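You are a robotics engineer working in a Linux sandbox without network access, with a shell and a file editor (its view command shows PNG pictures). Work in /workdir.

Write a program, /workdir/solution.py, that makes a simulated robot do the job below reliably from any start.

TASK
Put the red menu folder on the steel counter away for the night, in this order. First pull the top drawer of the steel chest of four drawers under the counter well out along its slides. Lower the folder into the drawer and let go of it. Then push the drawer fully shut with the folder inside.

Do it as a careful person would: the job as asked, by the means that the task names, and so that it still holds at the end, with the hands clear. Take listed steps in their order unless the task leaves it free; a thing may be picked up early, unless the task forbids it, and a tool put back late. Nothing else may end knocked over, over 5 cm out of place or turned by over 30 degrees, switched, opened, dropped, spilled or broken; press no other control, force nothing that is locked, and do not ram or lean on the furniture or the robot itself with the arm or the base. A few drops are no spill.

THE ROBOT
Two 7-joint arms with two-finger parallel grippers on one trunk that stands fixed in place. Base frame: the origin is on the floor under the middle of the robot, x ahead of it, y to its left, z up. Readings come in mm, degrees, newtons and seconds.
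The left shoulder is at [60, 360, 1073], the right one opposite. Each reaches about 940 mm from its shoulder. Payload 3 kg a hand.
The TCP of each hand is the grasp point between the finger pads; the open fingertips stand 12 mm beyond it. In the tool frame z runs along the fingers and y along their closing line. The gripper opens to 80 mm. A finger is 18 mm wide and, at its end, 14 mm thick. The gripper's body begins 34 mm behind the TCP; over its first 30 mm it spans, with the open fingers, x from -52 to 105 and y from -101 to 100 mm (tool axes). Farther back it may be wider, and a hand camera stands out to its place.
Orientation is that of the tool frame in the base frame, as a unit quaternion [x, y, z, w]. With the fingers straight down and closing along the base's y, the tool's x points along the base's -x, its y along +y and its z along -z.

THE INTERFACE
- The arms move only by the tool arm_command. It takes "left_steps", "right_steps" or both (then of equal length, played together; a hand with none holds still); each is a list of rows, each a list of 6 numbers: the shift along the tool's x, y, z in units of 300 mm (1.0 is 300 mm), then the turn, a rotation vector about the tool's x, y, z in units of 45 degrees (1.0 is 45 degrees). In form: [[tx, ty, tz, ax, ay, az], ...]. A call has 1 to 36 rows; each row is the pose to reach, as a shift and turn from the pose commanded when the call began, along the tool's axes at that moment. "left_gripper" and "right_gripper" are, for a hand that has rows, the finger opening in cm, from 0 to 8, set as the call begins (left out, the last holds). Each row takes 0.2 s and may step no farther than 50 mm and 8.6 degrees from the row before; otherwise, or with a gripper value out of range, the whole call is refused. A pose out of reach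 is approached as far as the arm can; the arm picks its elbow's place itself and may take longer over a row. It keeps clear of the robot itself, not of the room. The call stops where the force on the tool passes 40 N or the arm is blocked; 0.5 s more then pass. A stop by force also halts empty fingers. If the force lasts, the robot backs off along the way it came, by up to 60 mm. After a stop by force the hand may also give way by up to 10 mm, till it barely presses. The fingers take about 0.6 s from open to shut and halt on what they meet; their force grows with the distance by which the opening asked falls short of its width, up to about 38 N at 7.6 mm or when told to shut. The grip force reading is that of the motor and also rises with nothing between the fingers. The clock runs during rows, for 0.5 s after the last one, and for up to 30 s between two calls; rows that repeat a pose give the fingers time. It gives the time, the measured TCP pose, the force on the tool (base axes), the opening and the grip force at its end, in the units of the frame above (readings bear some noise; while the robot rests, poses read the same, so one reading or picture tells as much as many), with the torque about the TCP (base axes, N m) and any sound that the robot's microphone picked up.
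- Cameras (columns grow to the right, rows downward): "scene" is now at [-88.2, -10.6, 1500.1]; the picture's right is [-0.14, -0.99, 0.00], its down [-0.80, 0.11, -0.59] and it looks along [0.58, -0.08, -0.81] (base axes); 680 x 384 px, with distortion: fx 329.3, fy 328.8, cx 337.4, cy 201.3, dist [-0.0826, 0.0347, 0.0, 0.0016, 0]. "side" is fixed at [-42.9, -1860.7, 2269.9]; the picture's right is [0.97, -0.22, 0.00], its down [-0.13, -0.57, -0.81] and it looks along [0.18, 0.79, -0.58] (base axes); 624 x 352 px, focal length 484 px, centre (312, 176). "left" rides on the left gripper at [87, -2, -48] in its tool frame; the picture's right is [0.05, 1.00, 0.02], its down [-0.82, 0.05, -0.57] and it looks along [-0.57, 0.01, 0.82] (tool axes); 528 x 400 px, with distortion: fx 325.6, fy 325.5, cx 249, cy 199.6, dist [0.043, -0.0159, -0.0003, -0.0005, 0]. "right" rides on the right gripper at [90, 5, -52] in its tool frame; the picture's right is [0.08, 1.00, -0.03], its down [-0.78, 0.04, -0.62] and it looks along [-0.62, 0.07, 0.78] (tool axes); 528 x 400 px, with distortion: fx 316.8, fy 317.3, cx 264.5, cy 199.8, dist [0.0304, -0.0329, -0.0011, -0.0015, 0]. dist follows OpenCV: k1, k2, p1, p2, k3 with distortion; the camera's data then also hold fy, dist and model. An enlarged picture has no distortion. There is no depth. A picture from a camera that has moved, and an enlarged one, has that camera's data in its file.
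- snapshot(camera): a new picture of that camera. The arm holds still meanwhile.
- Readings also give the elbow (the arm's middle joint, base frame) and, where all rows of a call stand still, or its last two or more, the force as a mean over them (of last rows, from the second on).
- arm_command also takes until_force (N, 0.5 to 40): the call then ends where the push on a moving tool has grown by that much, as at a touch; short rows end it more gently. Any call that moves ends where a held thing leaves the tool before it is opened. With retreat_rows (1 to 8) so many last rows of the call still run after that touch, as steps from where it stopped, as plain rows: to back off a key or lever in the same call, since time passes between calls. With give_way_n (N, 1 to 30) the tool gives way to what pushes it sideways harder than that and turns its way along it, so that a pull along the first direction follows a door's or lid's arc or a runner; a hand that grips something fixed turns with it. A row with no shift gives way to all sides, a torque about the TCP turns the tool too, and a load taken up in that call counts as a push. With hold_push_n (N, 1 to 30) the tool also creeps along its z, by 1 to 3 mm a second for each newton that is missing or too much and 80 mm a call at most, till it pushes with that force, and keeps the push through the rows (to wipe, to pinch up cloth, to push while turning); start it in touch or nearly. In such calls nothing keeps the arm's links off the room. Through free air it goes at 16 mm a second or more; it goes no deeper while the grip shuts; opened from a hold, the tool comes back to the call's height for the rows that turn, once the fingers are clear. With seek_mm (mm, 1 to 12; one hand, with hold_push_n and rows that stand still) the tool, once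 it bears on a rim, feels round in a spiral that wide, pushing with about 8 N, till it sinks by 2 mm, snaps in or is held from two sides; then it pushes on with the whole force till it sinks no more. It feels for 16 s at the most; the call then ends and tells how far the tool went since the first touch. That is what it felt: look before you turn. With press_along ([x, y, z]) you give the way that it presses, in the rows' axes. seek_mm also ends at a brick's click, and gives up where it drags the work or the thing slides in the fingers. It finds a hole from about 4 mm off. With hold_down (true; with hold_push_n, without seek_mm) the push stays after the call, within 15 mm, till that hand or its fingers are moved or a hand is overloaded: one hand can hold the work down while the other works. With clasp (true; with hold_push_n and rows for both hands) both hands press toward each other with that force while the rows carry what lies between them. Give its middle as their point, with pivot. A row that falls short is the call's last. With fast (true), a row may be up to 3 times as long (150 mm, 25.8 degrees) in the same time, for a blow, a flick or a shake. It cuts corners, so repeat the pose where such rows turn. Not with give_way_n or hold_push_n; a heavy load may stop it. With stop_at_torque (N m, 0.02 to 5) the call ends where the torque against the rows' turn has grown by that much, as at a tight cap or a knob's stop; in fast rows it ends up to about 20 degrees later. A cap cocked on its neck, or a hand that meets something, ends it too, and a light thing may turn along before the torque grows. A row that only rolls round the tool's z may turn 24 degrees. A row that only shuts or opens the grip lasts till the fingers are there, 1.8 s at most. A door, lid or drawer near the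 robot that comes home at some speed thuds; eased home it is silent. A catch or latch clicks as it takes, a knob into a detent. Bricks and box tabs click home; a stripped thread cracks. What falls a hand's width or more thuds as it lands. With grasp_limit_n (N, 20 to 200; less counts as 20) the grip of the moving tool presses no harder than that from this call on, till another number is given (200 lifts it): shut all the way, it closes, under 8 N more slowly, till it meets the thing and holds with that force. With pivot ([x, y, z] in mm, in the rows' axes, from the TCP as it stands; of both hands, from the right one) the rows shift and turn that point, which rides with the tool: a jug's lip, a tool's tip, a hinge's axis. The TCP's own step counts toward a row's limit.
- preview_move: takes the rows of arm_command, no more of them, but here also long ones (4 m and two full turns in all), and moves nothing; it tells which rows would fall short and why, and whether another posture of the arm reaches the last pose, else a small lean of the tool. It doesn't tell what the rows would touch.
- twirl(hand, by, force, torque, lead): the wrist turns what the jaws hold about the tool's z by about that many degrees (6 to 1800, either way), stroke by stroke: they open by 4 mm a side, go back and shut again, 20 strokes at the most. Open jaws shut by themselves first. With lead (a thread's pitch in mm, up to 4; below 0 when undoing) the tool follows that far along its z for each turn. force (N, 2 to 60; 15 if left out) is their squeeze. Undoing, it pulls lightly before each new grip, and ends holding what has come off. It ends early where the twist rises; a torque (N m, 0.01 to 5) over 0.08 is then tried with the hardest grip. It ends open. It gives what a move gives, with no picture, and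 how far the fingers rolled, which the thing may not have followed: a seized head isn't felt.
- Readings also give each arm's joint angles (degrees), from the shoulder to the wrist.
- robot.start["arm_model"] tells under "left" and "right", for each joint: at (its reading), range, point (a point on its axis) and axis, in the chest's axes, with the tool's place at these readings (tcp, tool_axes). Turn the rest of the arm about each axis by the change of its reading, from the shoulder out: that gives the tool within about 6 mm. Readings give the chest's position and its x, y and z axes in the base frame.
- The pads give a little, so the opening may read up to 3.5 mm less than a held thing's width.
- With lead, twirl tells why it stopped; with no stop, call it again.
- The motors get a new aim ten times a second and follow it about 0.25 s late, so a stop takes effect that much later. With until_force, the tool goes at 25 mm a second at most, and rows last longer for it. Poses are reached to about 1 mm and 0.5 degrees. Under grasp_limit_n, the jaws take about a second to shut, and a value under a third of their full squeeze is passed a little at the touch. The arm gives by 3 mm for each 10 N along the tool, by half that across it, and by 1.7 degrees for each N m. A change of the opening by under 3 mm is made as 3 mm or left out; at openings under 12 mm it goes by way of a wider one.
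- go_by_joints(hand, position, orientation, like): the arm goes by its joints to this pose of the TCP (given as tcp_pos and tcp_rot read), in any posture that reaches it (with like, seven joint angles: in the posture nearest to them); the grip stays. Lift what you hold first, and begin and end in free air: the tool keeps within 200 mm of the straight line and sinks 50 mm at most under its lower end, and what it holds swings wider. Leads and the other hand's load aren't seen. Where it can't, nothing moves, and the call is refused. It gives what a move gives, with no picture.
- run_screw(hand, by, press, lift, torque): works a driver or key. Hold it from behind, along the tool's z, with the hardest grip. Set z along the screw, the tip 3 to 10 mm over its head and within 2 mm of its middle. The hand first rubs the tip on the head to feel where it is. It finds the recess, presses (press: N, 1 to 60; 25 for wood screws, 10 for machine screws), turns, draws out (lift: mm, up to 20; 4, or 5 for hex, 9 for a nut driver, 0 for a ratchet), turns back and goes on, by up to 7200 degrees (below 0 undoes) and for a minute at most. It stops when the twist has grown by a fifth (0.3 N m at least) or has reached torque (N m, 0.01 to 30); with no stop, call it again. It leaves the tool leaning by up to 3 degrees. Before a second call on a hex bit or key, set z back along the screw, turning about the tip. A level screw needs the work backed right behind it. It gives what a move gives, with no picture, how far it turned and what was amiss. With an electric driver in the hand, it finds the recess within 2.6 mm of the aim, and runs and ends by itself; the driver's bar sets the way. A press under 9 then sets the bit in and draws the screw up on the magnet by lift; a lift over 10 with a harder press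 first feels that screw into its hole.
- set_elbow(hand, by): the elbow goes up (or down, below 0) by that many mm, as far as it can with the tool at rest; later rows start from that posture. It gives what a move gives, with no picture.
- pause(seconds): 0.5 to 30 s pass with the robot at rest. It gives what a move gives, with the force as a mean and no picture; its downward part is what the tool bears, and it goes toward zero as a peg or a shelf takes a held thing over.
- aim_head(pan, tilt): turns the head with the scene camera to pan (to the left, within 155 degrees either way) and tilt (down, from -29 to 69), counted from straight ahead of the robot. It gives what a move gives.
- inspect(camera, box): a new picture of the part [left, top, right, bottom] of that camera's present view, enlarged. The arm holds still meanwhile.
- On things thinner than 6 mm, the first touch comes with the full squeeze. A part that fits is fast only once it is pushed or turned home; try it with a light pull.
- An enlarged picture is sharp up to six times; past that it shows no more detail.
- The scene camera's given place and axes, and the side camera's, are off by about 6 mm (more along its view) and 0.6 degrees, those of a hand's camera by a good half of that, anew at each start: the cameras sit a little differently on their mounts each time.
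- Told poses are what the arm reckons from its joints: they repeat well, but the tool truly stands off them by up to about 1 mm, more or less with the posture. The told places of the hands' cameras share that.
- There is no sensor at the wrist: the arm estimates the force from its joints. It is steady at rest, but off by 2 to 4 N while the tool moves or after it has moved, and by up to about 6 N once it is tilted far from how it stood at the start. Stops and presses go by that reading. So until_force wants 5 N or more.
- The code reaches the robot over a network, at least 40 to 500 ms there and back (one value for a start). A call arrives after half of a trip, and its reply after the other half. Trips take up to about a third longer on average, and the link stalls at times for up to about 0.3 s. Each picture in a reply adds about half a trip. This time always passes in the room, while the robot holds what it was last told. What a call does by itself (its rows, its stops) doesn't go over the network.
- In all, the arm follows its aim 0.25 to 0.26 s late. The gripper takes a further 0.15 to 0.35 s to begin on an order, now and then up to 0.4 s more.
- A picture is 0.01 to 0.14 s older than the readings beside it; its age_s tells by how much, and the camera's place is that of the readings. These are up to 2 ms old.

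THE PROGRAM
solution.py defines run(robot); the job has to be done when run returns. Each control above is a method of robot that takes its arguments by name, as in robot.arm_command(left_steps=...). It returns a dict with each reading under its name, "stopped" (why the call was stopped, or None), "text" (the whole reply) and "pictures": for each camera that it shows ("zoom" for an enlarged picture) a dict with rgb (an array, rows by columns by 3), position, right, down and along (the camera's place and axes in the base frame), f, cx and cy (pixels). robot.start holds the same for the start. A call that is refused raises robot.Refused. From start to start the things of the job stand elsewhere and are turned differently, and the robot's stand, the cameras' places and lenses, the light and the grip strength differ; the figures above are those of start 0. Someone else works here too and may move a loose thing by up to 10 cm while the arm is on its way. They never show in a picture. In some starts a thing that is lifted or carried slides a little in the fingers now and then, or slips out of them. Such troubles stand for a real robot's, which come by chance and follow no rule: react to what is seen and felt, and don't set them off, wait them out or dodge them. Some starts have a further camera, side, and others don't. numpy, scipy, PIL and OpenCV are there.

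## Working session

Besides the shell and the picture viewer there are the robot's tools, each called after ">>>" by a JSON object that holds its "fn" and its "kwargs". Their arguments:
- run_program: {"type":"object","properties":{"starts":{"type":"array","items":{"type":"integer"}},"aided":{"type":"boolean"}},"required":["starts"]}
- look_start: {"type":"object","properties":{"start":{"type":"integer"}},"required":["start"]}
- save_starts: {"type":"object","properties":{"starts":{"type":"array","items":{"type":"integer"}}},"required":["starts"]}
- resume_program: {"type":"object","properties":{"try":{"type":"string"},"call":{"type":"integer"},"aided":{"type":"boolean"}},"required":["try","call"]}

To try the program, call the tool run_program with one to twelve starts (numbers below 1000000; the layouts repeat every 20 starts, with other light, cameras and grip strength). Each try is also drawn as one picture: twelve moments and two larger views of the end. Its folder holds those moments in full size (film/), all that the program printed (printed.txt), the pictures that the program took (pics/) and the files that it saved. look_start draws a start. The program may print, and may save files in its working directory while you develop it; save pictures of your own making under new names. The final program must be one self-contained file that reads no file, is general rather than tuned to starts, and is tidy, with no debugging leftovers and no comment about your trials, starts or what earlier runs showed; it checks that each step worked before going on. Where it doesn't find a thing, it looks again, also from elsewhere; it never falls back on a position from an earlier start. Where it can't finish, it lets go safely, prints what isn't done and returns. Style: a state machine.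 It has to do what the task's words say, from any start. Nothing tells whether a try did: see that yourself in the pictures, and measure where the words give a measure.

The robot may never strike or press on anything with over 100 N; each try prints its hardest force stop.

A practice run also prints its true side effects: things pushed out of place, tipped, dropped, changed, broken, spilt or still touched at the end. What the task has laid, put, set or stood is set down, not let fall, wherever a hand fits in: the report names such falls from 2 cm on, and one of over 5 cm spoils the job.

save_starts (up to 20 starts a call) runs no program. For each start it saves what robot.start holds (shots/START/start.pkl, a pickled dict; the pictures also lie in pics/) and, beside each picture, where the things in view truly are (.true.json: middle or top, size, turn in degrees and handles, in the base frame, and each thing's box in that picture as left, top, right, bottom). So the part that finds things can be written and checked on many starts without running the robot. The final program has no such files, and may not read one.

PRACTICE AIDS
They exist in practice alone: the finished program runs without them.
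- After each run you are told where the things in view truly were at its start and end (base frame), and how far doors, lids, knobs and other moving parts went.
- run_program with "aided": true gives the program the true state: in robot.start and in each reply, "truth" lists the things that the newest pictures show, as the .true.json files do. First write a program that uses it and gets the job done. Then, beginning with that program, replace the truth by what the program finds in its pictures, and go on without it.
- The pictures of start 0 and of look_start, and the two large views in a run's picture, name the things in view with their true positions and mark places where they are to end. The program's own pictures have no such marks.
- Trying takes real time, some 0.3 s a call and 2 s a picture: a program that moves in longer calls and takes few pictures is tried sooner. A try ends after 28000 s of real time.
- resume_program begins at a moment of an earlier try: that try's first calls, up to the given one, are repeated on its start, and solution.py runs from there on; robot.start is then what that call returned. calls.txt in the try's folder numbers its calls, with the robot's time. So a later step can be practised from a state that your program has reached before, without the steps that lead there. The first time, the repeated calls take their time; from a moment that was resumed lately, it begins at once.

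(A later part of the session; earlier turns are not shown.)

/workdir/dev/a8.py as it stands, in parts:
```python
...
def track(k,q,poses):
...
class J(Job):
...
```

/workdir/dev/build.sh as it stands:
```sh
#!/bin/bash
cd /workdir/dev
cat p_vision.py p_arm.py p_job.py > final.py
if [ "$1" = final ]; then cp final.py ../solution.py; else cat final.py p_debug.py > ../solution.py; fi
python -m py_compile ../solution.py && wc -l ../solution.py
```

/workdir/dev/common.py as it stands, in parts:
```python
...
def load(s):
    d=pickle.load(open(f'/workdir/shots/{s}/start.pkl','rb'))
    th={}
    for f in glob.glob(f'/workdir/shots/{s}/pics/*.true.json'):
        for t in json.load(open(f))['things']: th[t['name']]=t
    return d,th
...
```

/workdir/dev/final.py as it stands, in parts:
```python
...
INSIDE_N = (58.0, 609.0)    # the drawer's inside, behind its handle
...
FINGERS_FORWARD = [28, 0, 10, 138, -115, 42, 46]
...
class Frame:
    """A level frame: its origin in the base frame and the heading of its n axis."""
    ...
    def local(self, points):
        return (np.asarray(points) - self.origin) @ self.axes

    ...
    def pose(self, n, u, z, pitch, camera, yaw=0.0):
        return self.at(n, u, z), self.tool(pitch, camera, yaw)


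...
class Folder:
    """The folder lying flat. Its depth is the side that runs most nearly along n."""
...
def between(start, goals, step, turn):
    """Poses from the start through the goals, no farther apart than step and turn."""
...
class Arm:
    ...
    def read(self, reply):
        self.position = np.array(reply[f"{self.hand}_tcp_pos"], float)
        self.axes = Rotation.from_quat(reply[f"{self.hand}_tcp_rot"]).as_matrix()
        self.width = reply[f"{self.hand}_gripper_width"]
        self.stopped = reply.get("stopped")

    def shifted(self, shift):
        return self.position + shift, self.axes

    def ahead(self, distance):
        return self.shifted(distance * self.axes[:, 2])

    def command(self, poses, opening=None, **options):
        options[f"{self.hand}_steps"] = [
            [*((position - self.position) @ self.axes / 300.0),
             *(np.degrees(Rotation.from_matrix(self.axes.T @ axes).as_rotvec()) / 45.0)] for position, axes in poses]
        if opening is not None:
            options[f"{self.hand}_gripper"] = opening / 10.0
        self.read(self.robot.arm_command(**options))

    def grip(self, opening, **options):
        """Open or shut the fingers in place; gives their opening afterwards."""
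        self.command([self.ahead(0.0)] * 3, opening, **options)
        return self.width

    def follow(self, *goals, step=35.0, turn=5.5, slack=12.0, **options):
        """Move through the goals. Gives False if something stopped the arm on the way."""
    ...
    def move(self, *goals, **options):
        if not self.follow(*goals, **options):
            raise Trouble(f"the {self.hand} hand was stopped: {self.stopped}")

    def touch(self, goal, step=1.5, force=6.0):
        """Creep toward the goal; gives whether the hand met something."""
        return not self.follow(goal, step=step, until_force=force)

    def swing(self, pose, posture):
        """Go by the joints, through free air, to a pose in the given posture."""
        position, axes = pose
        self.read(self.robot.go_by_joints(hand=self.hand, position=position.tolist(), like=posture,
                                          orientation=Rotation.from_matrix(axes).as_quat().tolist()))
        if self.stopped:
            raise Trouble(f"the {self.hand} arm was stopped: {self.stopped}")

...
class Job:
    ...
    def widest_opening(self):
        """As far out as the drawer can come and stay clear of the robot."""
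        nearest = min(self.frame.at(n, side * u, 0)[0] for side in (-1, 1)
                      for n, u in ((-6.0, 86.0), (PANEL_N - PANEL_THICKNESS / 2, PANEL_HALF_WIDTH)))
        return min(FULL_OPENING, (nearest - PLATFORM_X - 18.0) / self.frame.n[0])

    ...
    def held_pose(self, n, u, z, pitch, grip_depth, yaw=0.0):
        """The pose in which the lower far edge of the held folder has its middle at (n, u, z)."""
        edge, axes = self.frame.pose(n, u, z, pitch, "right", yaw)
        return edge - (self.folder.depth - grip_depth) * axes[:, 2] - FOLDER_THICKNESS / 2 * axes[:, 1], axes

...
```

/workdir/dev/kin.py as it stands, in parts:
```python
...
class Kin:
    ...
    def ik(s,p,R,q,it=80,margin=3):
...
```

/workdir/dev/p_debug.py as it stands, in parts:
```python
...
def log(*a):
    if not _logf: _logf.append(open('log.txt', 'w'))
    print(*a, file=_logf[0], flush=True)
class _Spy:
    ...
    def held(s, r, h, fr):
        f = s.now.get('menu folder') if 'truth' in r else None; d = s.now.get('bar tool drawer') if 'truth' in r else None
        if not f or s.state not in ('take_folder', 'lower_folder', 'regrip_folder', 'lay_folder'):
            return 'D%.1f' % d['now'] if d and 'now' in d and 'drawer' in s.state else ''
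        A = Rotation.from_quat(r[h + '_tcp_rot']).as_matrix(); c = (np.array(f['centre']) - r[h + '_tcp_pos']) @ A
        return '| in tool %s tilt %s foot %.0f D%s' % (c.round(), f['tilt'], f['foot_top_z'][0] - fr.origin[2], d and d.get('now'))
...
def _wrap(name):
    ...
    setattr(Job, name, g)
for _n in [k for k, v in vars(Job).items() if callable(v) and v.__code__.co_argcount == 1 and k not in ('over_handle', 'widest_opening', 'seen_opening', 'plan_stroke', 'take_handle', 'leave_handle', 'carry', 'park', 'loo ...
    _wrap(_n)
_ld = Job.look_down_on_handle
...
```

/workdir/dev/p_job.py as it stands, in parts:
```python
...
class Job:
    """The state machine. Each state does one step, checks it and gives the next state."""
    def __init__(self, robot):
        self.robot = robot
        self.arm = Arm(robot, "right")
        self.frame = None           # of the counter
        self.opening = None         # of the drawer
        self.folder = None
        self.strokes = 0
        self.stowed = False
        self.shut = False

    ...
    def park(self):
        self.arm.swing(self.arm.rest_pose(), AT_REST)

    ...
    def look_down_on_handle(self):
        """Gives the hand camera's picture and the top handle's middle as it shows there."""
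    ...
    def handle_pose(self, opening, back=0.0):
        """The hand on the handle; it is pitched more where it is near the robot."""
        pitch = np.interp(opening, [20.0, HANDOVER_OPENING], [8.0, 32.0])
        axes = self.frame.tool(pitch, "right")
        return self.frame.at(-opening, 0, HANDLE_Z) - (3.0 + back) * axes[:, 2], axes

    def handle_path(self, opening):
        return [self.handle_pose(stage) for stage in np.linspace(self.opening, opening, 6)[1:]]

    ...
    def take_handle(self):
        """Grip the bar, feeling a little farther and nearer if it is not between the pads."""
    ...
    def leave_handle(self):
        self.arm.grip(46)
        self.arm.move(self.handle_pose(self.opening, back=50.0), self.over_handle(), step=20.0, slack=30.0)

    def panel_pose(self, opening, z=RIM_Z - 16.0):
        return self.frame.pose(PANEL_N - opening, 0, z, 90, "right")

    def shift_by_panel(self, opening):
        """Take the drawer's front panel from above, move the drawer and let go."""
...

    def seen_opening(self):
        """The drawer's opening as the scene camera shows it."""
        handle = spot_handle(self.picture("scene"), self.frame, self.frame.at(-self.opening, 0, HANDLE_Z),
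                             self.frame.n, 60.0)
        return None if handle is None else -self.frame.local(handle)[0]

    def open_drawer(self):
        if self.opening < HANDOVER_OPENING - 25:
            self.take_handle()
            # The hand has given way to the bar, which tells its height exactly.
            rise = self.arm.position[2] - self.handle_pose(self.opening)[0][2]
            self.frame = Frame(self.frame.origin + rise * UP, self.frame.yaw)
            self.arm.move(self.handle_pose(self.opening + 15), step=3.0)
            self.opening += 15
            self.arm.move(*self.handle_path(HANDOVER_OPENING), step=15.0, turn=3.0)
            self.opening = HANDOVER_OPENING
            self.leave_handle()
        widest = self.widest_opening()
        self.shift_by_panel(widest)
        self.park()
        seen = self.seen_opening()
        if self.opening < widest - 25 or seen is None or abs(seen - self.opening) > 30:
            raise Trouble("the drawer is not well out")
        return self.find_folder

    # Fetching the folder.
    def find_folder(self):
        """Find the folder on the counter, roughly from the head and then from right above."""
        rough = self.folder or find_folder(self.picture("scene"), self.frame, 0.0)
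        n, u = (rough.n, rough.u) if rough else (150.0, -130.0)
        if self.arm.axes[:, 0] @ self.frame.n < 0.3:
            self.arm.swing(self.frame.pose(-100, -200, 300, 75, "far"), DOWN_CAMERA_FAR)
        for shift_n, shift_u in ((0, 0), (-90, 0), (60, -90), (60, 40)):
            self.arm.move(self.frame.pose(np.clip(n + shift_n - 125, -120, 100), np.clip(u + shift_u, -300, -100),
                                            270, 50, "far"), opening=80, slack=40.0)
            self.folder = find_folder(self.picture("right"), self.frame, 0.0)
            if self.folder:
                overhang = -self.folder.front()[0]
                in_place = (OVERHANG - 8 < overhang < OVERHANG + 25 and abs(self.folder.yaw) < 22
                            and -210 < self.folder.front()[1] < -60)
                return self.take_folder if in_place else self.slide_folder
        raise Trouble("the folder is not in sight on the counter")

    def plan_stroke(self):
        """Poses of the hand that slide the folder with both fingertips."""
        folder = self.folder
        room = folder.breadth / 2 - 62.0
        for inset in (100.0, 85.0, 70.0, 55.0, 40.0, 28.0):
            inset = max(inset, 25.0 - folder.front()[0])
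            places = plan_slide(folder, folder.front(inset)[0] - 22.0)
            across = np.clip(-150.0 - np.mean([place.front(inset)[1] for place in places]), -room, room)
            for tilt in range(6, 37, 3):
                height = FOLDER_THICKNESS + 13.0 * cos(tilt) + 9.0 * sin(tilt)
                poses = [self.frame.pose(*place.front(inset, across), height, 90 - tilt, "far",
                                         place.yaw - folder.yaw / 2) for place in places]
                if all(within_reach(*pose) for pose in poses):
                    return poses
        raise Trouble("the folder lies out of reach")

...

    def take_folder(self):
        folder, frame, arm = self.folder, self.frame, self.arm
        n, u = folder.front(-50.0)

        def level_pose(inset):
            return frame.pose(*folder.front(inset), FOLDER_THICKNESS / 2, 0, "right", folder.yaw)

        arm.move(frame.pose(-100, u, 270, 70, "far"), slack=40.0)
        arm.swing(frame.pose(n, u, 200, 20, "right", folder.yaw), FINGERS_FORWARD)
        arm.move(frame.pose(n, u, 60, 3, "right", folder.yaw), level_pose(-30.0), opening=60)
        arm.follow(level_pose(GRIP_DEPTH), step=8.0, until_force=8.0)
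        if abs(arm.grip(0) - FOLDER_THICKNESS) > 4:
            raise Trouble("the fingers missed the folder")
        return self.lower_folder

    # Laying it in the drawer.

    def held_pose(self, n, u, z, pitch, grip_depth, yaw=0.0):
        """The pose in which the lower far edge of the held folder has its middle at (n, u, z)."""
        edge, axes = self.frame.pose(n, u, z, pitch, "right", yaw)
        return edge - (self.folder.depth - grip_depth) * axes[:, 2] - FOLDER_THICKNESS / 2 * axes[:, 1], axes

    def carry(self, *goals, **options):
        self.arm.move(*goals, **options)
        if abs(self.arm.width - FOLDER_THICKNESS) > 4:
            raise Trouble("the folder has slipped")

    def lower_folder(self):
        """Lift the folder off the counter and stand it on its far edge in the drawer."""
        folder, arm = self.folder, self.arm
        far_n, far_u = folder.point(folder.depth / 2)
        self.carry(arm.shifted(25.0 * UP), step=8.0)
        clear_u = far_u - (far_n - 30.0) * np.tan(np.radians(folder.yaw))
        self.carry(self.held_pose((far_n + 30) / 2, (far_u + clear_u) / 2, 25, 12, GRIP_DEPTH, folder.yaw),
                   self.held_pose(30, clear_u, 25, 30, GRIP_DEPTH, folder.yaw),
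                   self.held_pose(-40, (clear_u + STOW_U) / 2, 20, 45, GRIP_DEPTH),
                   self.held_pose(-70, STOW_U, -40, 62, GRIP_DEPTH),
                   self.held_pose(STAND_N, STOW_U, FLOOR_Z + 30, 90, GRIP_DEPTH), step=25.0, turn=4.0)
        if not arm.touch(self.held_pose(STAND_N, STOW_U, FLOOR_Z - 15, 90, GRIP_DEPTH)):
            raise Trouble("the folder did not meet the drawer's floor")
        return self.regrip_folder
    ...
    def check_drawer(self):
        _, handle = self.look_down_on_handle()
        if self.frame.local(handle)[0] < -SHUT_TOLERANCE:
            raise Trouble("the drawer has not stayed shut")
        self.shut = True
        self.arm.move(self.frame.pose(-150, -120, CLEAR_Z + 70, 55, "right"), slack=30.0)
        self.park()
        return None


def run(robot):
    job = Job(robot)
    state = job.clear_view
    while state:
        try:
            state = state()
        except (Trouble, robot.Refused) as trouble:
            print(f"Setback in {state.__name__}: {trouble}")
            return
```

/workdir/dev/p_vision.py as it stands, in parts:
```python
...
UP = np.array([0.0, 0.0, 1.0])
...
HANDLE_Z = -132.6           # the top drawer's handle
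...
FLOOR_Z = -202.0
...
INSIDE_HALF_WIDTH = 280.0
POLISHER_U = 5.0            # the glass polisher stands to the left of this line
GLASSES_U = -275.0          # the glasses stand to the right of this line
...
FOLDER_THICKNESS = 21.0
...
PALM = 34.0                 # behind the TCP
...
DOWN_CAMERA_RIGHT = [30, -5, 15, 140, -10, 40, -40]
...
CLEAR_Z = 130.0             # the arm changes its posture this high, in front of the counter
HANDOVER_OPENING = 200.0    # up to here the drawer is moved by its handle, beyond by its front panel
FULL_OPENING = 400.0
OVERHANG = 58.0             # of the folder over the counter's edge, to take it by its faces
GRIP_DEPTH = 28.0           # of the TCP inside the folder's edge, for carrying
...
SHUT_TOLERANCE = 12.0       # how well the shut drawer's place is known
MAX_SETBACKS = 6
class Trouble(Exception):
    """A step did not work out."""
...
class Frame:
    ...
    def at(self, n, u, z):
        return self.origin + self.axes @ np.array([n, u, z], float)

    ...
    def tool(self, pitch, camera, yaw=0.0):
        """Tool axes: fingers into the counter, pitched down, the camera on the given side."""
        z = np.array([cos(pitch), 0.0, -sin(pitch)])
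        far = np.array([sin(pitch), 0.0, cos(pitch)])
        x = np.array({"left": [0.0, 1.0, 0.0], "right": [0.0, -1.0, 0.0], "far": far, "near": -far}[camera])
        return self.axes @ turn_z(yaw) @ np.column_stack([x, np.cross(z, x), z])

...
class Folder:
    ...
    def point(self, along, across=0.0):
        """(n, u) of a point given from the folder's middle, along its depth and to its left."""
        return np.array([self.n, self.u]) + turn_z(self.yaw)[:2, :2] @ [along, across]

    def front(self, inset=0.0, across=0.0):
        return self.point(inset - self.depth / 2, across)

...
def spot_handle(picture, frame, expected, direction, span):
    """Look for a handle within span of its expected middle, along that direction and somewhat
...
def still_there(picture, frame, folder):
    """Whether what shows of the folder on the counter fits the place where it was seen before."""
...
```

```bash
cd /workdir/dev; ./build.sh >/dev/null; cat > a9.py <<'E'
import sys
from final import *
from common import load,frame as tf
from kin import Kin
np.set_printoptions(precision=0,suppress=True,linewidth=220)
exec(open('a8.py').read().split('hand=sys')[0].split('linewidth=220)')[1])
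P=float(sys.argv[1]); U=float(sys.argv[2])
for s in range(20):
    d,th=load(s); o,F=tf(th); fr=Frame(o,np.degrees(np.arctan2(F[1,0],F[0,0]))); k=Kin(d,'right')
    f=th['menu folder']; c=fr.local(f['centre']); y=(f['yaw']-fr.yaw+90)%180-90
    D=f['size'][0] if abs(y)<45 else f['size'][1]; j=J(fr,400,Folder(D/2-62,-135,0,D,489-D)); j.opening=j.widest_opening()
    far_n=np.clip(INSIDE_N[0]-j.opening+185,-160,-138)+D; pe=np.interp(D,[200,280],[33,27]); h=lambda *a: j.held_pose(*a,2)
    way=[fr.pose(-130,-135,200,20,'right'),fr.pose(-100,-135,10,0,'right'),fr.pose(-60,-135,10,0,'right'),h(40,-135,12,P*0.75),h(-32,U,10,P),h(-32,U,-70,P),h(far_n-25,-105,-180,pe),h(far_n,-105,-202,pe)]
    poses=between(way[0],way,35,5.5)
    q=k.ik(*way[0],FINGERS_FORWARD); Q=track(k,q,poses)
    if s==0: print(k.lim.T)
    print(s,o,'%.0f'%fr.yaw,'fold',c[:2],'%.0f'%((y+45)%90-45),D,'op %.0f'%j.opening,end=' ')
    if Q is None: print('stuck'); continue
    m=np.minimum(Q-k.lim[:,0],k.lim[:,1]-Q).min(0)
    print('margin',m,'q6min %.0f'%Q[:,5].min(),'jump %.0f'%np.abs(np.diff(Q,axis=0)).max(), 'flange x %.0f'%min((p-207*R[:,2])[0] for p,R in poses))
E
python a9.py 35 -105; python a9.py 45 -105 | cut -c1-3,60-
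```

```text
[[-164.  -99. -164.    6. -164.  -33. -209.]
 [ 164.   99.  164.  174.  164.  179.  119.]]
0 [629.  69. 860.] 5 fold [125. -98.] 0 299.0 op 400 margin [127.  69. 147.  15.  18.  64.  39.] q6min 31 jump 16 flange x 200
1 [736. 151. 869.] 4 fold [ 127. -101.] -0 277.0 op 400 margin [128.  57. 154.  41.  20.  65.  48.] q6min 32 jump 12 flange x 324
2 [661. -51. 863.] 1 fold [ 195. -145.] -19 289.0 op 400 margin [135.  62. 153.   7.   9.  52.  33.] q6min 19 jump 22 flange x 233
3 [662.   6. 860.] 7 fold [ 242. -165.] 12 203.0 op 400 margin [133.  68. 160.  25.   7.  54.  34.] q6min 21 jump 13 flange x 316
4 [655.  -7. 850.] 3 fold [ 130. -110.] -0 289.0 op 400 margin [133.  68. 154.  11.  11.  56.  35.] q6min 23 jump 18 flange x 231
5 [ 686. -117.  856.] -4 fold [142. -95.] 0 281.0 op 400 margin [138.  64. 159.   8.   9.  53.  32.] q6min 20 jump 20 flange x 255
6 [ 661. -115.  870.] -5 fold [ 198. -131.] 2 283.0 op 400 margin [138.  55. 151.   2.  11.  52.  32.] q6min 19 jump 24 flange x 228
7 [710.  21. 867.] 1 fold [ 144. -107.] 3 290.0 op 400 margin [133.  67. 156.  22.  14.  60.  39.] q6min 27 jump 16 flange x 281
8 [665.  18. 854.] 1 fold [126. -97.] -0 279.0 op 400 margin [132.  68. 152.  16.  17.  62.  38.] q6min 29 jump 15 flange x 244
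9 [638. -11. 858.] -43 fold [ 212. -135.] 15 279.0 op 362 margin [117.  58. 134.  50.  78.  75.  51.] q6min 77 jump 6 flange x 257
10 [671.  -7. 865.] -42 fold [ 214. -163.] -5 282.0 op 400 margin [119.  57. 136.  53.  74.  77.  54.] q6min 77 jump 6 flange x 285
11 [690. -28. 857.] -1 fold [ 139. -153.] -5 279.0 op 400 margin [135.  69. 157.  16.  13.  58.  36.] q6min 25 jump 17 flange x 267
12 [664. 130. 855.] 4 fold [ 213. -122.] 2 297.0 op 400 margin [125.  62. 147.  28.  23.  70.  45.] q6min 37 jump 13 flange x 234
13 [665.  19. 863.] 3 fold [205. -99.] 0 281.0 op 400 margin [134.  70. 153.  16.  14.  59.  37.] q6min 26 jump 17 flange x 247
14 [682. -43. 858.] -44 fold [ 218. -175.] 15 289.0 op 400 margin [121.  58. 137.  50.  74.  79.  52.] q6min 75 jump 6 flange x 300
15 [767.   9. 857.] -5 fold [ 142. -153.] -14 284.0 op 400 margin [133.  61. 157.  31.  20.  66.  43.] q6min 33 jump 13 flange x 333
16 [701. 105. 851.] -2 fold [ 165. -143.] 19 291.0 op 400 margin [128.  60. 147.  33.  27.  74.  46.] q6min 41 jump 11 flange x 265
17 [623. -99. 856.] -3 fold [ 183. -142.] -19 284.0 op 400 stuck
18 [688.   0. 858.] 1 fold [152. -99.] -0 292.0 op 400 margin [134.  68. 155.  16.  13.  59.  37.] q6min 26 jump 17 flange x 257
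19 [677. -54. 867.] -1 fold [ 162. -119.] 6 283.0 op 400 margin [136.  66. 155.  11.  11.  55.  34.] q6min 22 jump 20 flange x 251
[[-
 [ 
0 [ [125.  69. 149.  19.  18.  57.  39.] q6min 24 jump 16 flange x 257
1 [gin [127.  57. 154.  46.  20.  59.  48.] q6min 26 jump 13 flange x 380
2 [rgin [136.  64. 151.  12.   9.  45.  33.] q6min 12 jump 23 flange x 290
3 [gin [134.  68. 159.  27.   7.  45.  34.] q6min 12 jump 17 flange x 355
4 [gin [134.  69. 152.  15.  11.  49.  35.] q6min 16 jump 18 flange x 288
5 [rgin [139.  66. 155.  12.   9.  46.  32.] q6min 13 jump 21 flange x 311
6 [margin [139.  58. 151.   8.  11.  46.  32.] q6min 13 jump 25 flange x 284
7 [in [132.  67. 157.  27.  14.  53.  39.] q6min 20 jump 16 flange x 338
8 [n [132.  68. 153.  21.  17.  55.  38.] q6min 22 jump 15 flange x 300
9 [argin [117.  58. 135.  50.  78.  75.  51.] q6min 76 jump 6 flange x 285
10 margin [119.  57. 137.  53.  74.  77.  54.] q6min 75 jump 6 flange x 314
11 argin [136.  69. 156.  20.  13.  51.  36.] q6min 18 jump 16 flange x 322
12 gin [127.  62. 151.  33.  23.  62.  45.] q6min 29 jump 13 flange x 292
13 n [133.  69. 153.  20.  14.  52.  37.] q6min 19 jump 16 flange x 302
14 margin [121.  58. 138.  50.  74.  79.  52.] q6min 74 jump 6 flange x 326
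15 margin [134.  61. 158.  36.  20.  58.  43.] q6min 25 jump 12 flange x 389
16 argin [129.  60. 150.  36.  27.  66.  46.] q6min 33 jump 12 flange x 322
17 margin [136.  52. 146.   2.  12.  45.  31.] q6min 12 jump 28 flange x 248
18 in [133.  68. 155.  21.  13.  52.  37.] q6min 19 jump 17 flange x 314
19 rgin [137.  68. 153.  15.  11.  48.  34.] q6min 15 jump 20 flange x 307
```

```bash
cd /workdir/dev; sed -i 's/^    way=\[/    U=np.clip((float(sys.argv[2])-fr.at(-250,0,0)[1])\/fr.u[1],-105,65-j.folder.breadth\/2)\n    way=[/; s/h(far_n-25,-105,-180,pe),h(far_n,-105,-202,pe)/h(far_n-25,U,-180,pe),h(far_n,U,-202,pe)/; s/print(.margin.,m,/print("U %.0f"%U,"margin",m,/' a9.py; python a9.py 40 -50 | cut -c1-3,55-
```

```text
[[-
 [ 
0 [ -100 margin [127.  69. 148.  18.  18.  60.  39.] q6min 27 jump 18 flange x 227
1 [0 U -105 margin [128.  57. 154.  43.  20.  62.  48.] q6min 29 jump 15 flange x 351
2 [00 U -35 margin [136.  70. 146.  15.   9.  53.  33.] q6min 20 jump 14 flange x 258
3 [0 U -78 margin [133.  67. 160.  27.   7.  51.  34.] q6min 18 jump 13 flange x 335
4 [0 U -35 margin [131.  66. 149.  17.  11.  57.  35.] q6min 24 jump 12 flange x 254
5 [00 U -39 margin [139.  69. 151.  15.   9.  54.  32.] q6min 21 jump 13 flange x 287
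6 [ 400 U -38 margin [139.  65. 144.  11.  11.  53.  32.] q6min 20 jump 15 flange x 260
7 [ U -66 margin [131.  65. 155.  27.  14.  59.  39.] q6min 26 jump 13 flange x 308
8 [U -64 margin [131.  66. 151.  22.  17.  61.  38.] q6min 28 jump 13 flange x 270
9 [362 U -105 margin [117.  58. 134.  50.  78.  75.  51.] q6min 77 jump 6 flange x 272
10  400 U -105 margin [119.  57. 136.  53.  74.  77.  54.] q6min 77 jump 6 flange x 301
11 400 U -40 margin [133.  65. 153.  22.  13.  58.  36.] q6min 25 jump 12 flange x 294
12 0 U -105 margin [127.  62. 149.  30.  23.  66.  45.] q6min 33 jump 15 flange x 261
13 U -56 margin [131.  67. 150.  22.  14.  58.  37.] q6min 25 jump 14 flange x 271
14  400 U -105 margin [121.  58. 137.  50.  74.  79.  52.] q6min 75 jump 6 flange x 313
15  400 U -81 margin [133.  59. 157.  35.  20.  64.  43.] q6min 31 jump 11 flange x 362
16 400 U -105 margin [129.  60. 149.  34.  27.  70.  46.] q6min 37 jump 13 flange x 292
17  400 U -38 margin [136.  60. 137.   5.  12.  53.  31.] q6min 20 jump 15 flange x 222
18  U -46 margin [131.  66. 153.  22.  13.  59.  37.] q6min 26 jump 11 flange x 283
19 00 U -38 margin [135.  69. 150.  18.  11.  55.  34.] q6min 22 jump 13 flange x 278
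```

```bash
cd /workdir/dev; cp p_job.py p_job_stand.py; python - <<'E'
s=open('p_job.py').read()
a=s.index('    def take_folder(self):'); 
new='''    def take_folder(self):
        """Take the overhanging edge by its faces, and so short that it can leave the fingers later."""
        folder, frame, arm = self.folder, self.frame, self.arm
        n, u = folder.front(-50.0)

        def level_pose(inset):
            return frame.pose(*folder.front(inset), FOLDER_THICKNESS / 2, 0, "right", folder.yaw)

        arm.move(frame.pose(-100, u, 270, 70, "far"), slack=40.0)
        arm.swing(frame.pose(n, u, 180, 35, "right", folder.yaw), FINGERS_FORWARD)
        if not still_there(self.picture("right"), frame, folder):
            return self.find_folder
        arm.move(frame.pose(n, u, 60, 3, "right", folder.yaw), level_pose(-30.0), opening=60)
        # The palm nudges the folder, which squares it in the hand and tells where its edge is.
        arm.move(level_pose(PALM + NUDGE), step=8.0, until_force=10.0)
        arm.move(level_pose(GRIP_DEPTH + NUDGE), step=10.0)
        if abs(arm.grip(0) - FOLDER_THICKNESS) > 4:
            raise Trouble("the fingers missed the folder")
        self.route = [arm.ahead(0.0)]
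        return self.lower_folder

    # Laying it in the drawer.

    def held_pose(self, n, u, z, pitch, yaw=0.0):
        """The pose in which the lower far edge of the held folder has its middle at (n, u, z)."""
        edge, axes = self.frame.pose(n, u, z, pitch, "right", yaw)
        return edge - (self.folder.depth - GRIP_DEPTH) * axes[:, 2] - FOLDER_THICKNESS / 2 * axes[:, 1], axes

    def stowing_place(self):
        """(n, u) of the folder's far edge in the drawer; it leaves the hand room behind the front panel."""
        near_n = np.clip(INSIDE_N[0] - self.opening + 185.0, -160.0, -138.0)
        return near_n + self.folder.depth, TOOLS_U - self.folder.breadth / 2

    def holds_folder(self):
        return bool(self.route) and abs(self.arm.width - FOLDER_THICKNESS) <= 4

    def carry(self, *goals, **options):
        self.route += goals
        self.arm.move(*goals, **options)
        if not self.holds_folder():
            raise Trouble("the folder has slipped")

    def lower_folder(self):
        """Bring the folder off the counter, keeping it low, until its far edge is on the drawer's floor."""
        folder = self.folder
        far_n, far_u = folder.point(folder.depth / 2)
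        edge_u = far_u - (far_n - 35.0) * np.tan(np.radians(folder.yaw))
        stow_n, stow_u = self.stowing_place()
        pitch = np.interp(folder.depth, [200.0, 280.0], [33.0, 27.0])
        self.carry(self.arm.shifted(12.0 * UP),
                   self.held_pose((far_n + 35) / 2, (far_u + edge_u) / 2, 12, 14, folder.yaw),
                   self.held_pose(35, edge_u, 12, 30, folder.yaw),
                   self.held_pose(-32, stow_u, 10, 40),
                   self.held_pose(-32, stow_u, -90, 40),
                   self.held_pose(stow_n - 30, stow_u, FLOOR_Z + 20, pitch + 4), step=30.0)
        self.carry(self.held_pose(stow_n, stow_u, FLOOR_Z + 8, pitch),
                   self.held_pose(stow_n, stow_u, FLOOR_Z, pitch), step=5.0, until_force=15.0)
        return self.release_folder

    def release_folder(self):
        """Let the near edge down on the lower finger and draw that away."""
        frame, arm, depth = self.frame, self.arm, self.folder.depth
        stow_n, stow_u = self.stowing_place()
        self.route = []
        arm.grip(80)
        arc = []
        for height, pitch in ((70, 34), (46, 37), (33, 41), (26, 47), (23, 52), (22, 60)):
            edge, axes = frame.pose(stow_n - np.sqrt(depth ** 2 - height ** 2), stow_u, FLOOR_Z + height, pitch, "right")
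            arc.append((edge - 40.0 * axes[:, 1], axes))
        arm.move(*arc, step=6.0, turn=3.0)
        arm.move(arm.shifted(-30.0 * frame.n), step=3.0)
        arm.move((arm.position + 250.0 * UP, frame.tool(70, "right")))
        self.park()
        return self.take_stock

    def take_stock(self):
        """See from the head how the drawer stands and where the folder is."""
        picture = self.picture("scene")
        seen = self.seen_opening(picture)
        if abs(seen - self.opening) > 15:
            self.opening = seen
        folder = find_folder(picture, self.frame, FLOOR_Z)
        if folder and folder.n > INSIDE_N[0] - self.opening and abs(folder.u) < INSIDE_HALF_WIDTH:
            self.stowed = True
        if self.stowed:
            return self.close_drawer
        self.folder = find_folder(picture, self.frame, 0.0)
        return self.open_drawer if self.opening < self.widest_opening() - 20 else self.find_folder

    def close_drawer(self):
        arm = self.arm
        if self.opening > HANDOVER_OPENING + 25:
            arm.swing(self.panel_pose(self.opening - 60, CLEAR_Z), DOWN_CAMERA_RIGHT)
            self.shift_by_panel(HANDOVER_OPENING)
        arm.swing(self.frame.pose(-self.opening - 60, 0, CLEAR_Z, 40, "right"), FINGERS_FORWARD)
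        self.take_handle()
        arm.move(*self.handle_path(20.0), step=15.0, turn=3.0)
        arm.touch(self.handle_pose(-25.0), step=2.0, force=25.0)
        arm.command([arm.ahead(0.0)] * 6, hold_push_n=28.0, press_along=(self.frame.n @ arm.axes).tolist())
        self.opening = 0.0
        self.leave_handle()
        return self.check_drawer

    def check_drawer(self):
        _, handle = self.look_down_on_handle()
        if self.frame.local(handle)[0] < -SHUT_TOLERANCE:
            raise Trouble("the drawer has not stayed shut")
        self.shut = True
        self.arm.move(self.frame.pose(-150, -120, CLEAR_Z + 70, 55, "right"), slack=30.0)
        self.park()
        return None

    # After a setback.

    def put_back(self):
        """Return the held folder to the counter by the way it came."""
        first, *later = self.route
        way = [first, *between(first, later, 10.0, 2.0)]
        here = np.argmin([np.linalg.norm(position - self.arm.position) for position, _ in way])
        self.arm.move(*way[here::-1])

    def withdraw(self):
        """Let go safely, draw the hand clear and park it."""
        arm, frame = self.arm, self.frame
        if self.holds_folder():
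            self.put_back()
        self.route = []
        if frame is None:
            return
        if frame.local(arm.position)[2] < CLEAR_Z and arm.width > 5:
            arm.grip(min(arm.width + 30.0, 80.0))
            arm.follow(arm.ahead(-55.0), step=10.0, slack=60.0)
        n, u, z = frame.local(arm.position)
        if z < 300:
            z = max(z, 200.0)
            arm.move((frame.at(n, u, z), arm.axes), (frame.at(np.clip(n, -200, -100), u, z), arm.axes), slack=100.0)
        self.park()

    def recover(self):
        self.withdraw()
        return self.look_around if self.opening is None else self.take_stock

    def give_up(self):
        self.withdraw()
        return None


def run(robot):
    job = Job(robot)
    state, setbacks = job.clear_view, 0
    while state and setbacks <= MAX_SETBACKS + 2:
        try:
            state = state()
        except (Trouble, robot.Refused) as trouble:
            print(f"Setback in {state.__name__}: {trouble}")
            setbacks += 1
            state = job.recover if setbacks <= MAX_SETBACKS else job.give_up
    if not job.stowed:
        print("Not done: the folder does not lie in the drawer.")
    if not job.shut:
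        print("Not done: the drawer is not shut with the folder inside.")
'''
s=s[:a]+new
s=s.replace('''        self.strokes = 0
''','''        self.strokes = 0
        self.route = []             # of the hand since it took the folder
''')
s=s.replace('''    def seen_opening(self):
        """The drawer's opening as the scene camera shows it."""
        handle = spot_handle(self.picture("scene"), self.frame, self.frame.at(-self.opening, 0, HANDLE_Z),
                             self.frame.n, 60.0)
        return None if handle is None else -self.frame.local(handle)[0]
''','''    def seen_opening(self, picture):
        """The drawer's opening as that picture from the head shows it."""
        for expected, span in ((self.opening, 60.0), (230.0, 260.0)):
            handle = spot_handle(picture, self.frame, self.frame.at(-expected, 0, HANDLE_Z), self.frame.n, span)
            if handle is not None:
                return -self.frame.local(handle)[0]
        raise Trouble("the top handle does not show from the head")
''')
s=s.replace('''        seen = self.seen_opening()
        if self.opening < widest - 25 or seen is None or abs(seen - self.opening) > 30:
            raise Trouble("the drawer is not well out")
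        return self.find_folder
''','''        if self.opening < widest - 20:
            raise Trouble("the drawer is not well out")
        return self.take_stock
''')
s=s.replace('''        """Find the folder on the counter, roughly from the head and then from right above."""
        rough = self.folder or find_folder(self.picture("scene"), self.frame, 0.0)
        n, u = (rough.n, rough.u) if rough else (150.0, -130.0)
''','''        """Find the folder on the counter from right above."""
        n, u = (self.folder.n, self.folder.u) if self.folder else (150.0, -130.0)
''')
s=s.replace('''                overhang = -self.folder.front()[0]
                in_place = (OVERHANG - 8 < overhang < OVERHANG + 25 and abs(self.folder.yaw) < 22
                            and -210 < self.folder.front()[1] < -60)
''','''                n, u = self.folder.front()
                in_place = -n > OVERHANG - 8 and abs(self.folder.yaw) < 22 and -210 < u < -60
''')
s=s.replace('for tilt in range(6, 37, 3):','for tilt in range(15, 37, 3):')
open('p_job.py','w').write(s)
v=open('p_vision.py').read()
a=v.index('OVERHANG = 58.0'); b=v.index('SHUT_TOLERANCE')
v=v[:a]+'''OVERHANG = 68.0             # of the folder over the counter's edge, to take it by its faces
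NUDGE = 5.0                 # the palm pushes it back this far
GRIP_DEPTH = 2.0            # of the TCP inside the folder's edge
'''+v[b:]
v=v.replace('''POLISHER_U = 5.0 ''','''TOOLS_U = 60.0              # the bar tools lie in the drawer to the left of this line
POLISHER_U = 5.0 ''')
open('p_vision.py','w').write(v)
d=open('p_debug.py').read()
a=d.index('for _n in [k for k'); b=d.index('    _wrap(_n)')
d=d[:a]+"for _n in [k for k in 'clear_view look_around measure_chest open_drawer take_stock find_folder slide_folder take_folder lower_folder release_folder close_drawer check_drawer recover give_up rescue_folder'.split() if hasattr(Job, k)]:\n"+d[b:]
d=d.replace("'regrip_folder', 'lay_folder')","'release_folder', 'recover', 'rescue_folder')")
d=d.replace("def run(robot):","""_so = Job.seen_opening
def _so2(self, p):
    s = _so(self, p); log('  => seen opening %.0f believed %.0f' % (s, self.opening)); return s
Job.seen_opening = _so2
def run(robot):""")
open('p_debug.py','w').write(d)
E
./build.sh
```

```text
872 ../solution.py
```

>>> {"fn": "run_program", "kwargs": {"starts": [2,3,17,9,23,15], "aided": true}}

```text
start 2: the program ran to its end; ended at 196 s after 118 calls; force stops 0; side effects: menu folder tipped; menu folder was dropped, not set down; menu folder was let fall 11 cm into its place; picture: runs/032_start2/film.png
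truly, at the start (base frame, mm): bar tool drawer middle [886.0, -46.0, 708.0], slid to 0.0 (shut 0.0, open 484.0); menu folder middle [859.0, -192.0, 874.0], turned -18.0 degrees; polisher's switch middle [707.0, 80.0, 906.0], turned to -0.0 degrees (shut 0.0, open 50.0); polishing brush middle [832.0, 83.0, 1037.0], turned to 0.0 degrees (shut 0.0, open 360.0); beer glass middle [746.0, -599.0, 939.0], turned 152.0 degrees; glasswasher power switch middle [708.0, -428.0, 771.0], turned to 50.0 degrees (shut 0.0, open 50.0); highball glass middle [842.0, -451.0, 936.0], turned -147.0 degrees; glasswasher programme dial middle [715.0, -528.0, 764.0], turned to -0.0 degrees (shut 0.0, open 90.0)
truly, at the end (base frame, mm): bar tool drawer middle [487.0, -55.0, 708.0], slid to 399.4 (shut 0.0, open 484.0); menu folder middle [480.0, -226.0, 835.0], turned 89.0 degrees; bar tool drawer top [600.0, -52.0, 661.0], turned -89.0 degrees
truly, parts that move: bar tool drawer slides from 0 (shut) to 484 (open) mm: 0 at the start, 0 to 399.4 on the way, 399.4 at the end; polisher's switch turns from 0 (shut) to 50 (open) degrees: -0 at the start, -0 to -0 on the way, -0 at the end; polishing brush turns from 0 (shut) to 360 (open) degrees: 0 at the start, 0 to 0 on the way, 0 at the end; glasswasher power switch turns from 0 (shut) to 50 (open) degrees: 50 at the start, 50 to 50 on the way, 50 at the end; glasswasher programme dial turns from 0 (shut) to 90 (open) degrees: -0 at the start, -0 to -0 on the way, -0 at the end; coaster drawer slides from 0 (shut) to 484 (open) mm: 0 at the start, 0 to 0 on the way, 0 at the end; cloth drawer slides from 0 (shut) to 484 (open) mm: 0 at the start, 0 to 0 on the way, 0 at the end; lid of the olive well turns from 0 (shut)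 to 95 (open) degrees: -0 at the start, -0 to -0 on the way, -0 at the end
Setback in lower_folder: the right hand was stopped: stopped in row 15 (right hand): the held thing left the tool; the commanded pose is now the measured one
Setback in find_folder: the folder is not in sight on the counter
Setback in find_folder: the folder is not in sight on the counter
Setback in find_folder: the folder is not in sight on the counter
Setback in find_folder: the folder is not in sight on the counter
Setback in find_folder: the folder is not in sight on the counter
Setback in find_folder: the folder is not in sight on the counter
Not done: the folder does not lie in the drawer.
Not done: the drawer is not shut with the folder inside.

start 3: the program ran to its end; ended at 182 s after 92 calls; force stops 0; side effects: none; picture: runs/032_start3/film.png
truly, at the start (base frame, mm): bar tool drawer middle [854.0, 28.0, 704.0], slid to 31.9 (shut 0.0, open 484.0); menu folder middle [921.0, -130.0, 870.0], turned 109.0 degrees; polisher's switch middle [695.0, 140.0, 903.0], turned to -0.0 degrees (shut 0.0, open 50.0); highball glass middle [768.0, -338.0, 932.0], turned -65.0 degrees; polishing brush middle [820.0, 155.0, 1034.0], turned to 0.0 degrees (shut 0.0, open 360.0); beer glass middle [843.0, -505.0, 935.0], turned 106.0 degrees; glasswasher power switch middle [743.0, -365.0, 767.0], turned to 50.0 degrees (shut 0.0, open 50.0)
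truly, at the end (base frame, mm): bar tool drawer middle [886.0, 31.0, 704.0], slid to -0.0 (shut 0.0, open 484.0); menu folder middle [970.0, -76.0, 668.0], turned 79.0 degrees
truly, parts that move: bar tool drawer slides from 0 (shut) to 484 (open) mm: 31.9 at the start, -0 to 403.3 on the way, -0 at the end; polisher's switch turns from 0 (shut) to 50 (open) degrees: -0 at the start, -0 to -0 on the way, -0 at the end; polishing brush turns from 0 (shut) to 360 (open) degrees: 0 at the start, 0 to 0 on the way, 0 at the end; glasswasher power switch turns from 0 (shut) to 50 (open) degrees: 50 at the start, 50 to 50 on the way, 50 at the end; glasswasher programme dial turns from 0 (shut) to 90 (open) degrees: -0 at the start, -0 to -0 on the way, -0 at the end; coaster drawer slides from 0 (shut) to 484 (open) mm: 0 at the start, 0 to 0 on the way, 0 at the end; lid of the olive well turns from 0 (shut) to 95 (open) degrees: -0 at the start, -0 to -0 on the way, -0 at the end; lid of the cherry well turns from 0 (shut) to 95 (open) degrees: -0 at the start, -0 to -0 on the way, -0 at the end
Setback in lower_folder: the right hand was stopped: stopped in row 18 (right hand): the held thing left the tool; the commanded pose is now the measured one
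Setback in find_folder: the folder is not in sight on the counter
Setback in find_folder: the folder is not in sight on the counter

start 17: the program ran to its end; ended at 175 s after 71 calls; force stops 0; side effects: none; picture: runs/032_start17/film.png
truly, at the start (base frame, mm): bar tool drawer middle [771.0, -106.0, 701.0], slid to 76.9 (shut 0.0, open 484.0); menu folder middle [799.0, -250.0, 867.0], turned 158.0 degrees; highball glass middle [740.0, -448.0, 929.0], turned -131.0 degrees; polisher's switch middle [678.0, 29.0, 899.0], turned to -0.0 degrees (shut 0.0, open 50.0); glasswasher power switch middle [642.0, -478.0, 764.0], turned to 50.0 degrees (shut 0.0, open 50.0); polishing brush middle [803.0, 22.0, 1030.0], turned to 0.0 degrees (shut 0.0, open 360.0); tumbler middle [805.0, -538.0, 909.0], turned -153.0 degrees; glasswasher programme dial middle [642.0, -578.0, 757.0], turned to 0.0 degrees (shut 0.0, open 90.0); beer glass middle [763.0, -667.0, 932.0], turned 157.0 degrees
truly, at the end (base frame, mm): bar tool drawer middle [848.0, -110.0, 701.0], slid to -0.0 (shut 0.0, open 484.0); menu folder middle [1016.0, -164.0, 664.0], turned 177.0 degrees
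truly, parts that move: bar tool drawer slides from 0 (shut) to 484 (open) mm: 76.9 at the start, -0 to 399.3 on the way, -0 at the end; polisher's switch turns from 0 (shut) to 50 (open) degrees: -0 at the start, -0 to -0 on the way, -0 at the end; glasswasher power switch turns from 0 (shut) to 50 (open) degrees: 50 at the start, 50 to 50 on the way, 50 at the end; polishing brush turns from 0 (shut) to 360 (open) degrees: 0 at the start, 0 to 0 on the way, 0 at the end; glasswasher programme dial turns from 0 (shut) to 90 (open) degrees: 0 at the start, 0 to 0 on the way, 0 at the end; coaster drawer slides from 0 (shut) to 484 (open) mm: 0 at the start, 0 to 0 on the way, 0 at the end; lid of the olive well turns from 0 (shut) to 95 (open) degrees: -0 at the start, -0 to -0 on the way, -0 at the end; lid of the cherry well turns from 0 (shut) to 95 (open) degrees: -0 at the start, -0 to -0 on the way, -0 at the end

start 9: the program ran to its end; ended at 268 s after 134 calls; force stops 0; side effects: none; picture: runs/032_start9/film.png
truly, at the start (base frame, mm): bar tool drawer middle [758.0, -123.0, 702.0], slid to 61.3 (shut 0.0, open 484.0); menu folder middle [701.0, -254.0, 869.0], turned 152.0 degrees; highball glass middle [469.0, -293.0, 931.0], turned -130.0 degrees; beer glass middle [374.0, -427.0, 933.0], turned 65.0 degrees; tumbler middle [547.0, -430.0, 911.0], turned 95.0 degrees; polisher's switch middle [763.0, 51.0, 901.0], turned to -0.0 degrees (shut 0.0, open 50.0); glasswasher power switch middle [408.0, -313.0, 765.0], turned to 50.0 degrees (shut 0.0, open 50.0); polishing brush middle [854.0, -35.0, 1032.0], turned to 0.0 degrees (shut 0.0, open 360.0); glasswasher programme dial middle [344.0, -390.0, 758.0], turned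 to -0.0 degrees (shut 0.0, open 90.0); orange middle [271.0, -538.0, 893.0], turned 93.0 degrees
truly, at the end (base frame, mm): bar tool drawer middle [550.0, 71.0, 702.0], slid to 346.2 (shut 0.0, open 484.0); menu folder middle [608.0, -65.0, 666.0], turned 137.0 degrees; bar tool drawer top [633.0, -6.0, 655.0], turned -133.0 degrees; beer glass middle [374.0, -427.0, 933.0], turned 65.0 degrees; highball glass middle [469.0, -293.0, 931.0], turned -130.0 degrees; tumbler middle [547.0, -430.0, 911.0], turned 95.0 degrees; orange middle [271.0, -538.0, 893.0], turned 93.0 degrees; orange middle [348.0, -603.0, 893.0], turned 91.0 degrees; orange middle [406.0, -728.0, 893.0], turned -10.0 degrees
truly, parts that move: bar tool drawer slides from 0 (shut) to 484 (open) mm: 61.3 at the start, 61.2 to 346.2 on the way, 346.2 at the end; polisher's switch turns from 0 (shut) to 50 (open) degrees: -0 at the start, -0 to -0 on the way, -0 at the end; glasswasher power switch turns from 0 (shut) to 50 (open) degrees: 50 at the start, 50 to 50 on the way, 50 at the end; polishing brush turns from 0 (shut) to 360 (open) degrees: 0 at the start, 0 to 0 on the way, 0 at the end; glasswasher programme dial turns from 0 (shut) to 90 (open) degrees: -0 at the start, -0 to -0 on the way, -0 at the end; coaster drawer slides from 0 (shut) to 484 (open) mm: 0 at the start, 0 to 0 on the way, 0 at the end; lid of the olive well turns from 0 (shut) to 95 (open) degrees: -0 at the start, -0 to -0 on the way, -0 at the end; lid of the cherry well turns from 0 (shut) to 95 (open) degrees: -0 at the start, -0 to -0 on the way, -0 at the end
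Setback in find_folder: the folder is not in sight on the counter
Setback in find_folder: the folder is not in sight on the counter
Setback in find_folder: the folder is not in sight on the counter
Setback in find_folder: the folder is not in sight on the counter
Setback in find_folder: the folder is not in sight on the counter
Setback in find_folder: the folder is not in sight on the counter
Setback in find_folder: the folder is not in sight on the counter
Not done: the folder does not lie in the drawer.
Not done: the drawer is not shut with the folder inside.

start 23: the program ran to its end; ended at 153 s after 68 calls; force stops 0; side effects: none; picture: runs/032_start23/film.png
truly, at the start (base frame, mm): bar tool drawer middle [854.0, 28.0, 704.0], slid to 31.9 (shut 0.0, open 484.0); menu folder middle [921.0, -130.0, 870.0], turned 109.0 degrees; polishing brush middle [820.0, 155.0, 1034.0], turned to 0.0 degrees (shut 0.0, open 360.0); polisher's switch middle [695.0, 141.0, 903.0], turned to -0.0 degrees (shut 0.0, open 50.0); highball glass middle [769.0, -337.0, 932.0], turned -65.0 degrees
truly, at the end (base frame, mm): bar tool drawer middle [886.0, 31.0, 704.0], slid to 0.0 (shut 0.0, open 484.0); menu folder middle [926.0, -79.0, 668.0], turned 80.0 degrees
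truly, parts that move: bar tool drawer slides from 0 (shut) to 484 (open) mm: 31.9 at the start, 0 to 396.8 on the way, 0 at the end; polishing brush turns from 0 (shut) to 360 (open) degrees: 0 at the start, 0 to 0 on the way, 0 at the end; polisher's switch turns from 0 (shut) to 50 (open) degrees: -0 at the start, -0 to -0 on the way, -0 at the end; glasswasher power switch turns from 0 (shut) to 50 (open) degrees: 50 at the start, 50 to 50 on the way, 50 at the end; glasswasher programme dial turns from 0 (shut) to 90 (open) degrees: -0 at the start, -0 to -0 on the way, -0 at the end; coaster drawer slides from 0 (shut) to 484 (open) mm: 0 at the start, 0 to 0 on the way, 0 at the end; lid of the olive well turns from 0 (shut) to 95 (open) degrees: -0 at the start, -0 to -0 on the way, -0 at the end; lid of the cherry well turns from 0 (shut) to 95 (open) degrees: -0 at the start, -0 to -0 on the way, -0 at the end
Setback in lower_folder: the right hand was stopped: stopped in row 17 (right hand): the held thing left the tool; the commanded pose is now the measured one

start 15: the program ran to its end; ended at 219 s after 127 calls; force stops 2, the hardest at 40 N; side effects: none; picture: runs/032_start15/film.png
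truly, at the start (base frame, mm): bar tool drawer middle [992.0, -11.0, 701.0], slid to 0.0 (shut 0.0, open 484.0); menu folder middle [895.0, -156.0, 868.0], turned -19.0 degrees; polisher's switch middle [827.0, 134.0, 900.0], turned to -0.0 degrees (shut 0.0, open 50.0); highball glass middle [890.0, -327.0, 930.0], turned -143.0 degrees; polishing brush middle [952.0, 123.0, 1031.0], turned to 0.0 degrees (shut 0.0, open 360.0); glasswasher power switch middle [773.0, -371.0, 764.0], turned to 50.0 degrees (shut 0.0, open 50.0); beer glass middle [922.0, -458.0, 932.0], turned 167.0 degrees
truly, at the end (base frame, mm): bar tool drawer middle [596.0, 24.0, 701.0], slid to 397.6 (shut 0.0, open 484.0); menu folder middle [638.0, -35.0, 665.0], turned -10.0 degrees; bar tool drawer top [709.0, 14.0, 654.0], turned -95.0 degrees
truly, parts that move: bar tool drawer slides from 0 (shut) to 484 (open) mm: 0 at the start, 0 to 399.7 on the way, 397.6 at the end; polisher's switch turns from 0 (shut) to 50 (open) degrees: -0 at the start, -0 to -0 on the way, -0 at the end; polishing brush turns from 0 (shut) to 360 (open) degrees: 0 at the start, 0 to 0 on the way, 0 at the end; glasswasher power switch turns from 0 (shut) to 50 (open) degrees: 50 at the start, 50 to 50 on the way, 50 at the end; coaster drawer slides from 0 (shut) to 484 (open) mm: 0 at the start, 0 to 0 on the way, 0 at the end; cloth drawer slides from 0 (shut) to 484 (open) mm: 0 at the start, 0 to 0 on the way, 0 at the end; lid of the olive well turns from 0 (shut) to 95 (open) degrees: -0 at the start, -0 to -0 on the way, -0 at the end; lid of the cherry well turns from 0 (shut) to 95 (open) degrees: -0 at the start, -0 to -0 on the way, -0 at the end
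Setback in lower_folder: the right hand was stopped: stopped in row 21 (right hand): the held thing left the tool; the commanded pose is now the measured one
Setback in find_folder: the folder is not in sight on the counter
Setback in find_folder: the folder is not in sight on the counter
Setback in find_folder: the folder is not in sight on the counter
Setback in find_folder: the folder is not in sight on the counter
Setback in find_folder: the folder is not in sight on the counter
Setback in find_folder: the folder is not in sight on the counter
Not done: the folder does not lie in the drawer.
Not done: the drawer is not shut with the folder inside.
```

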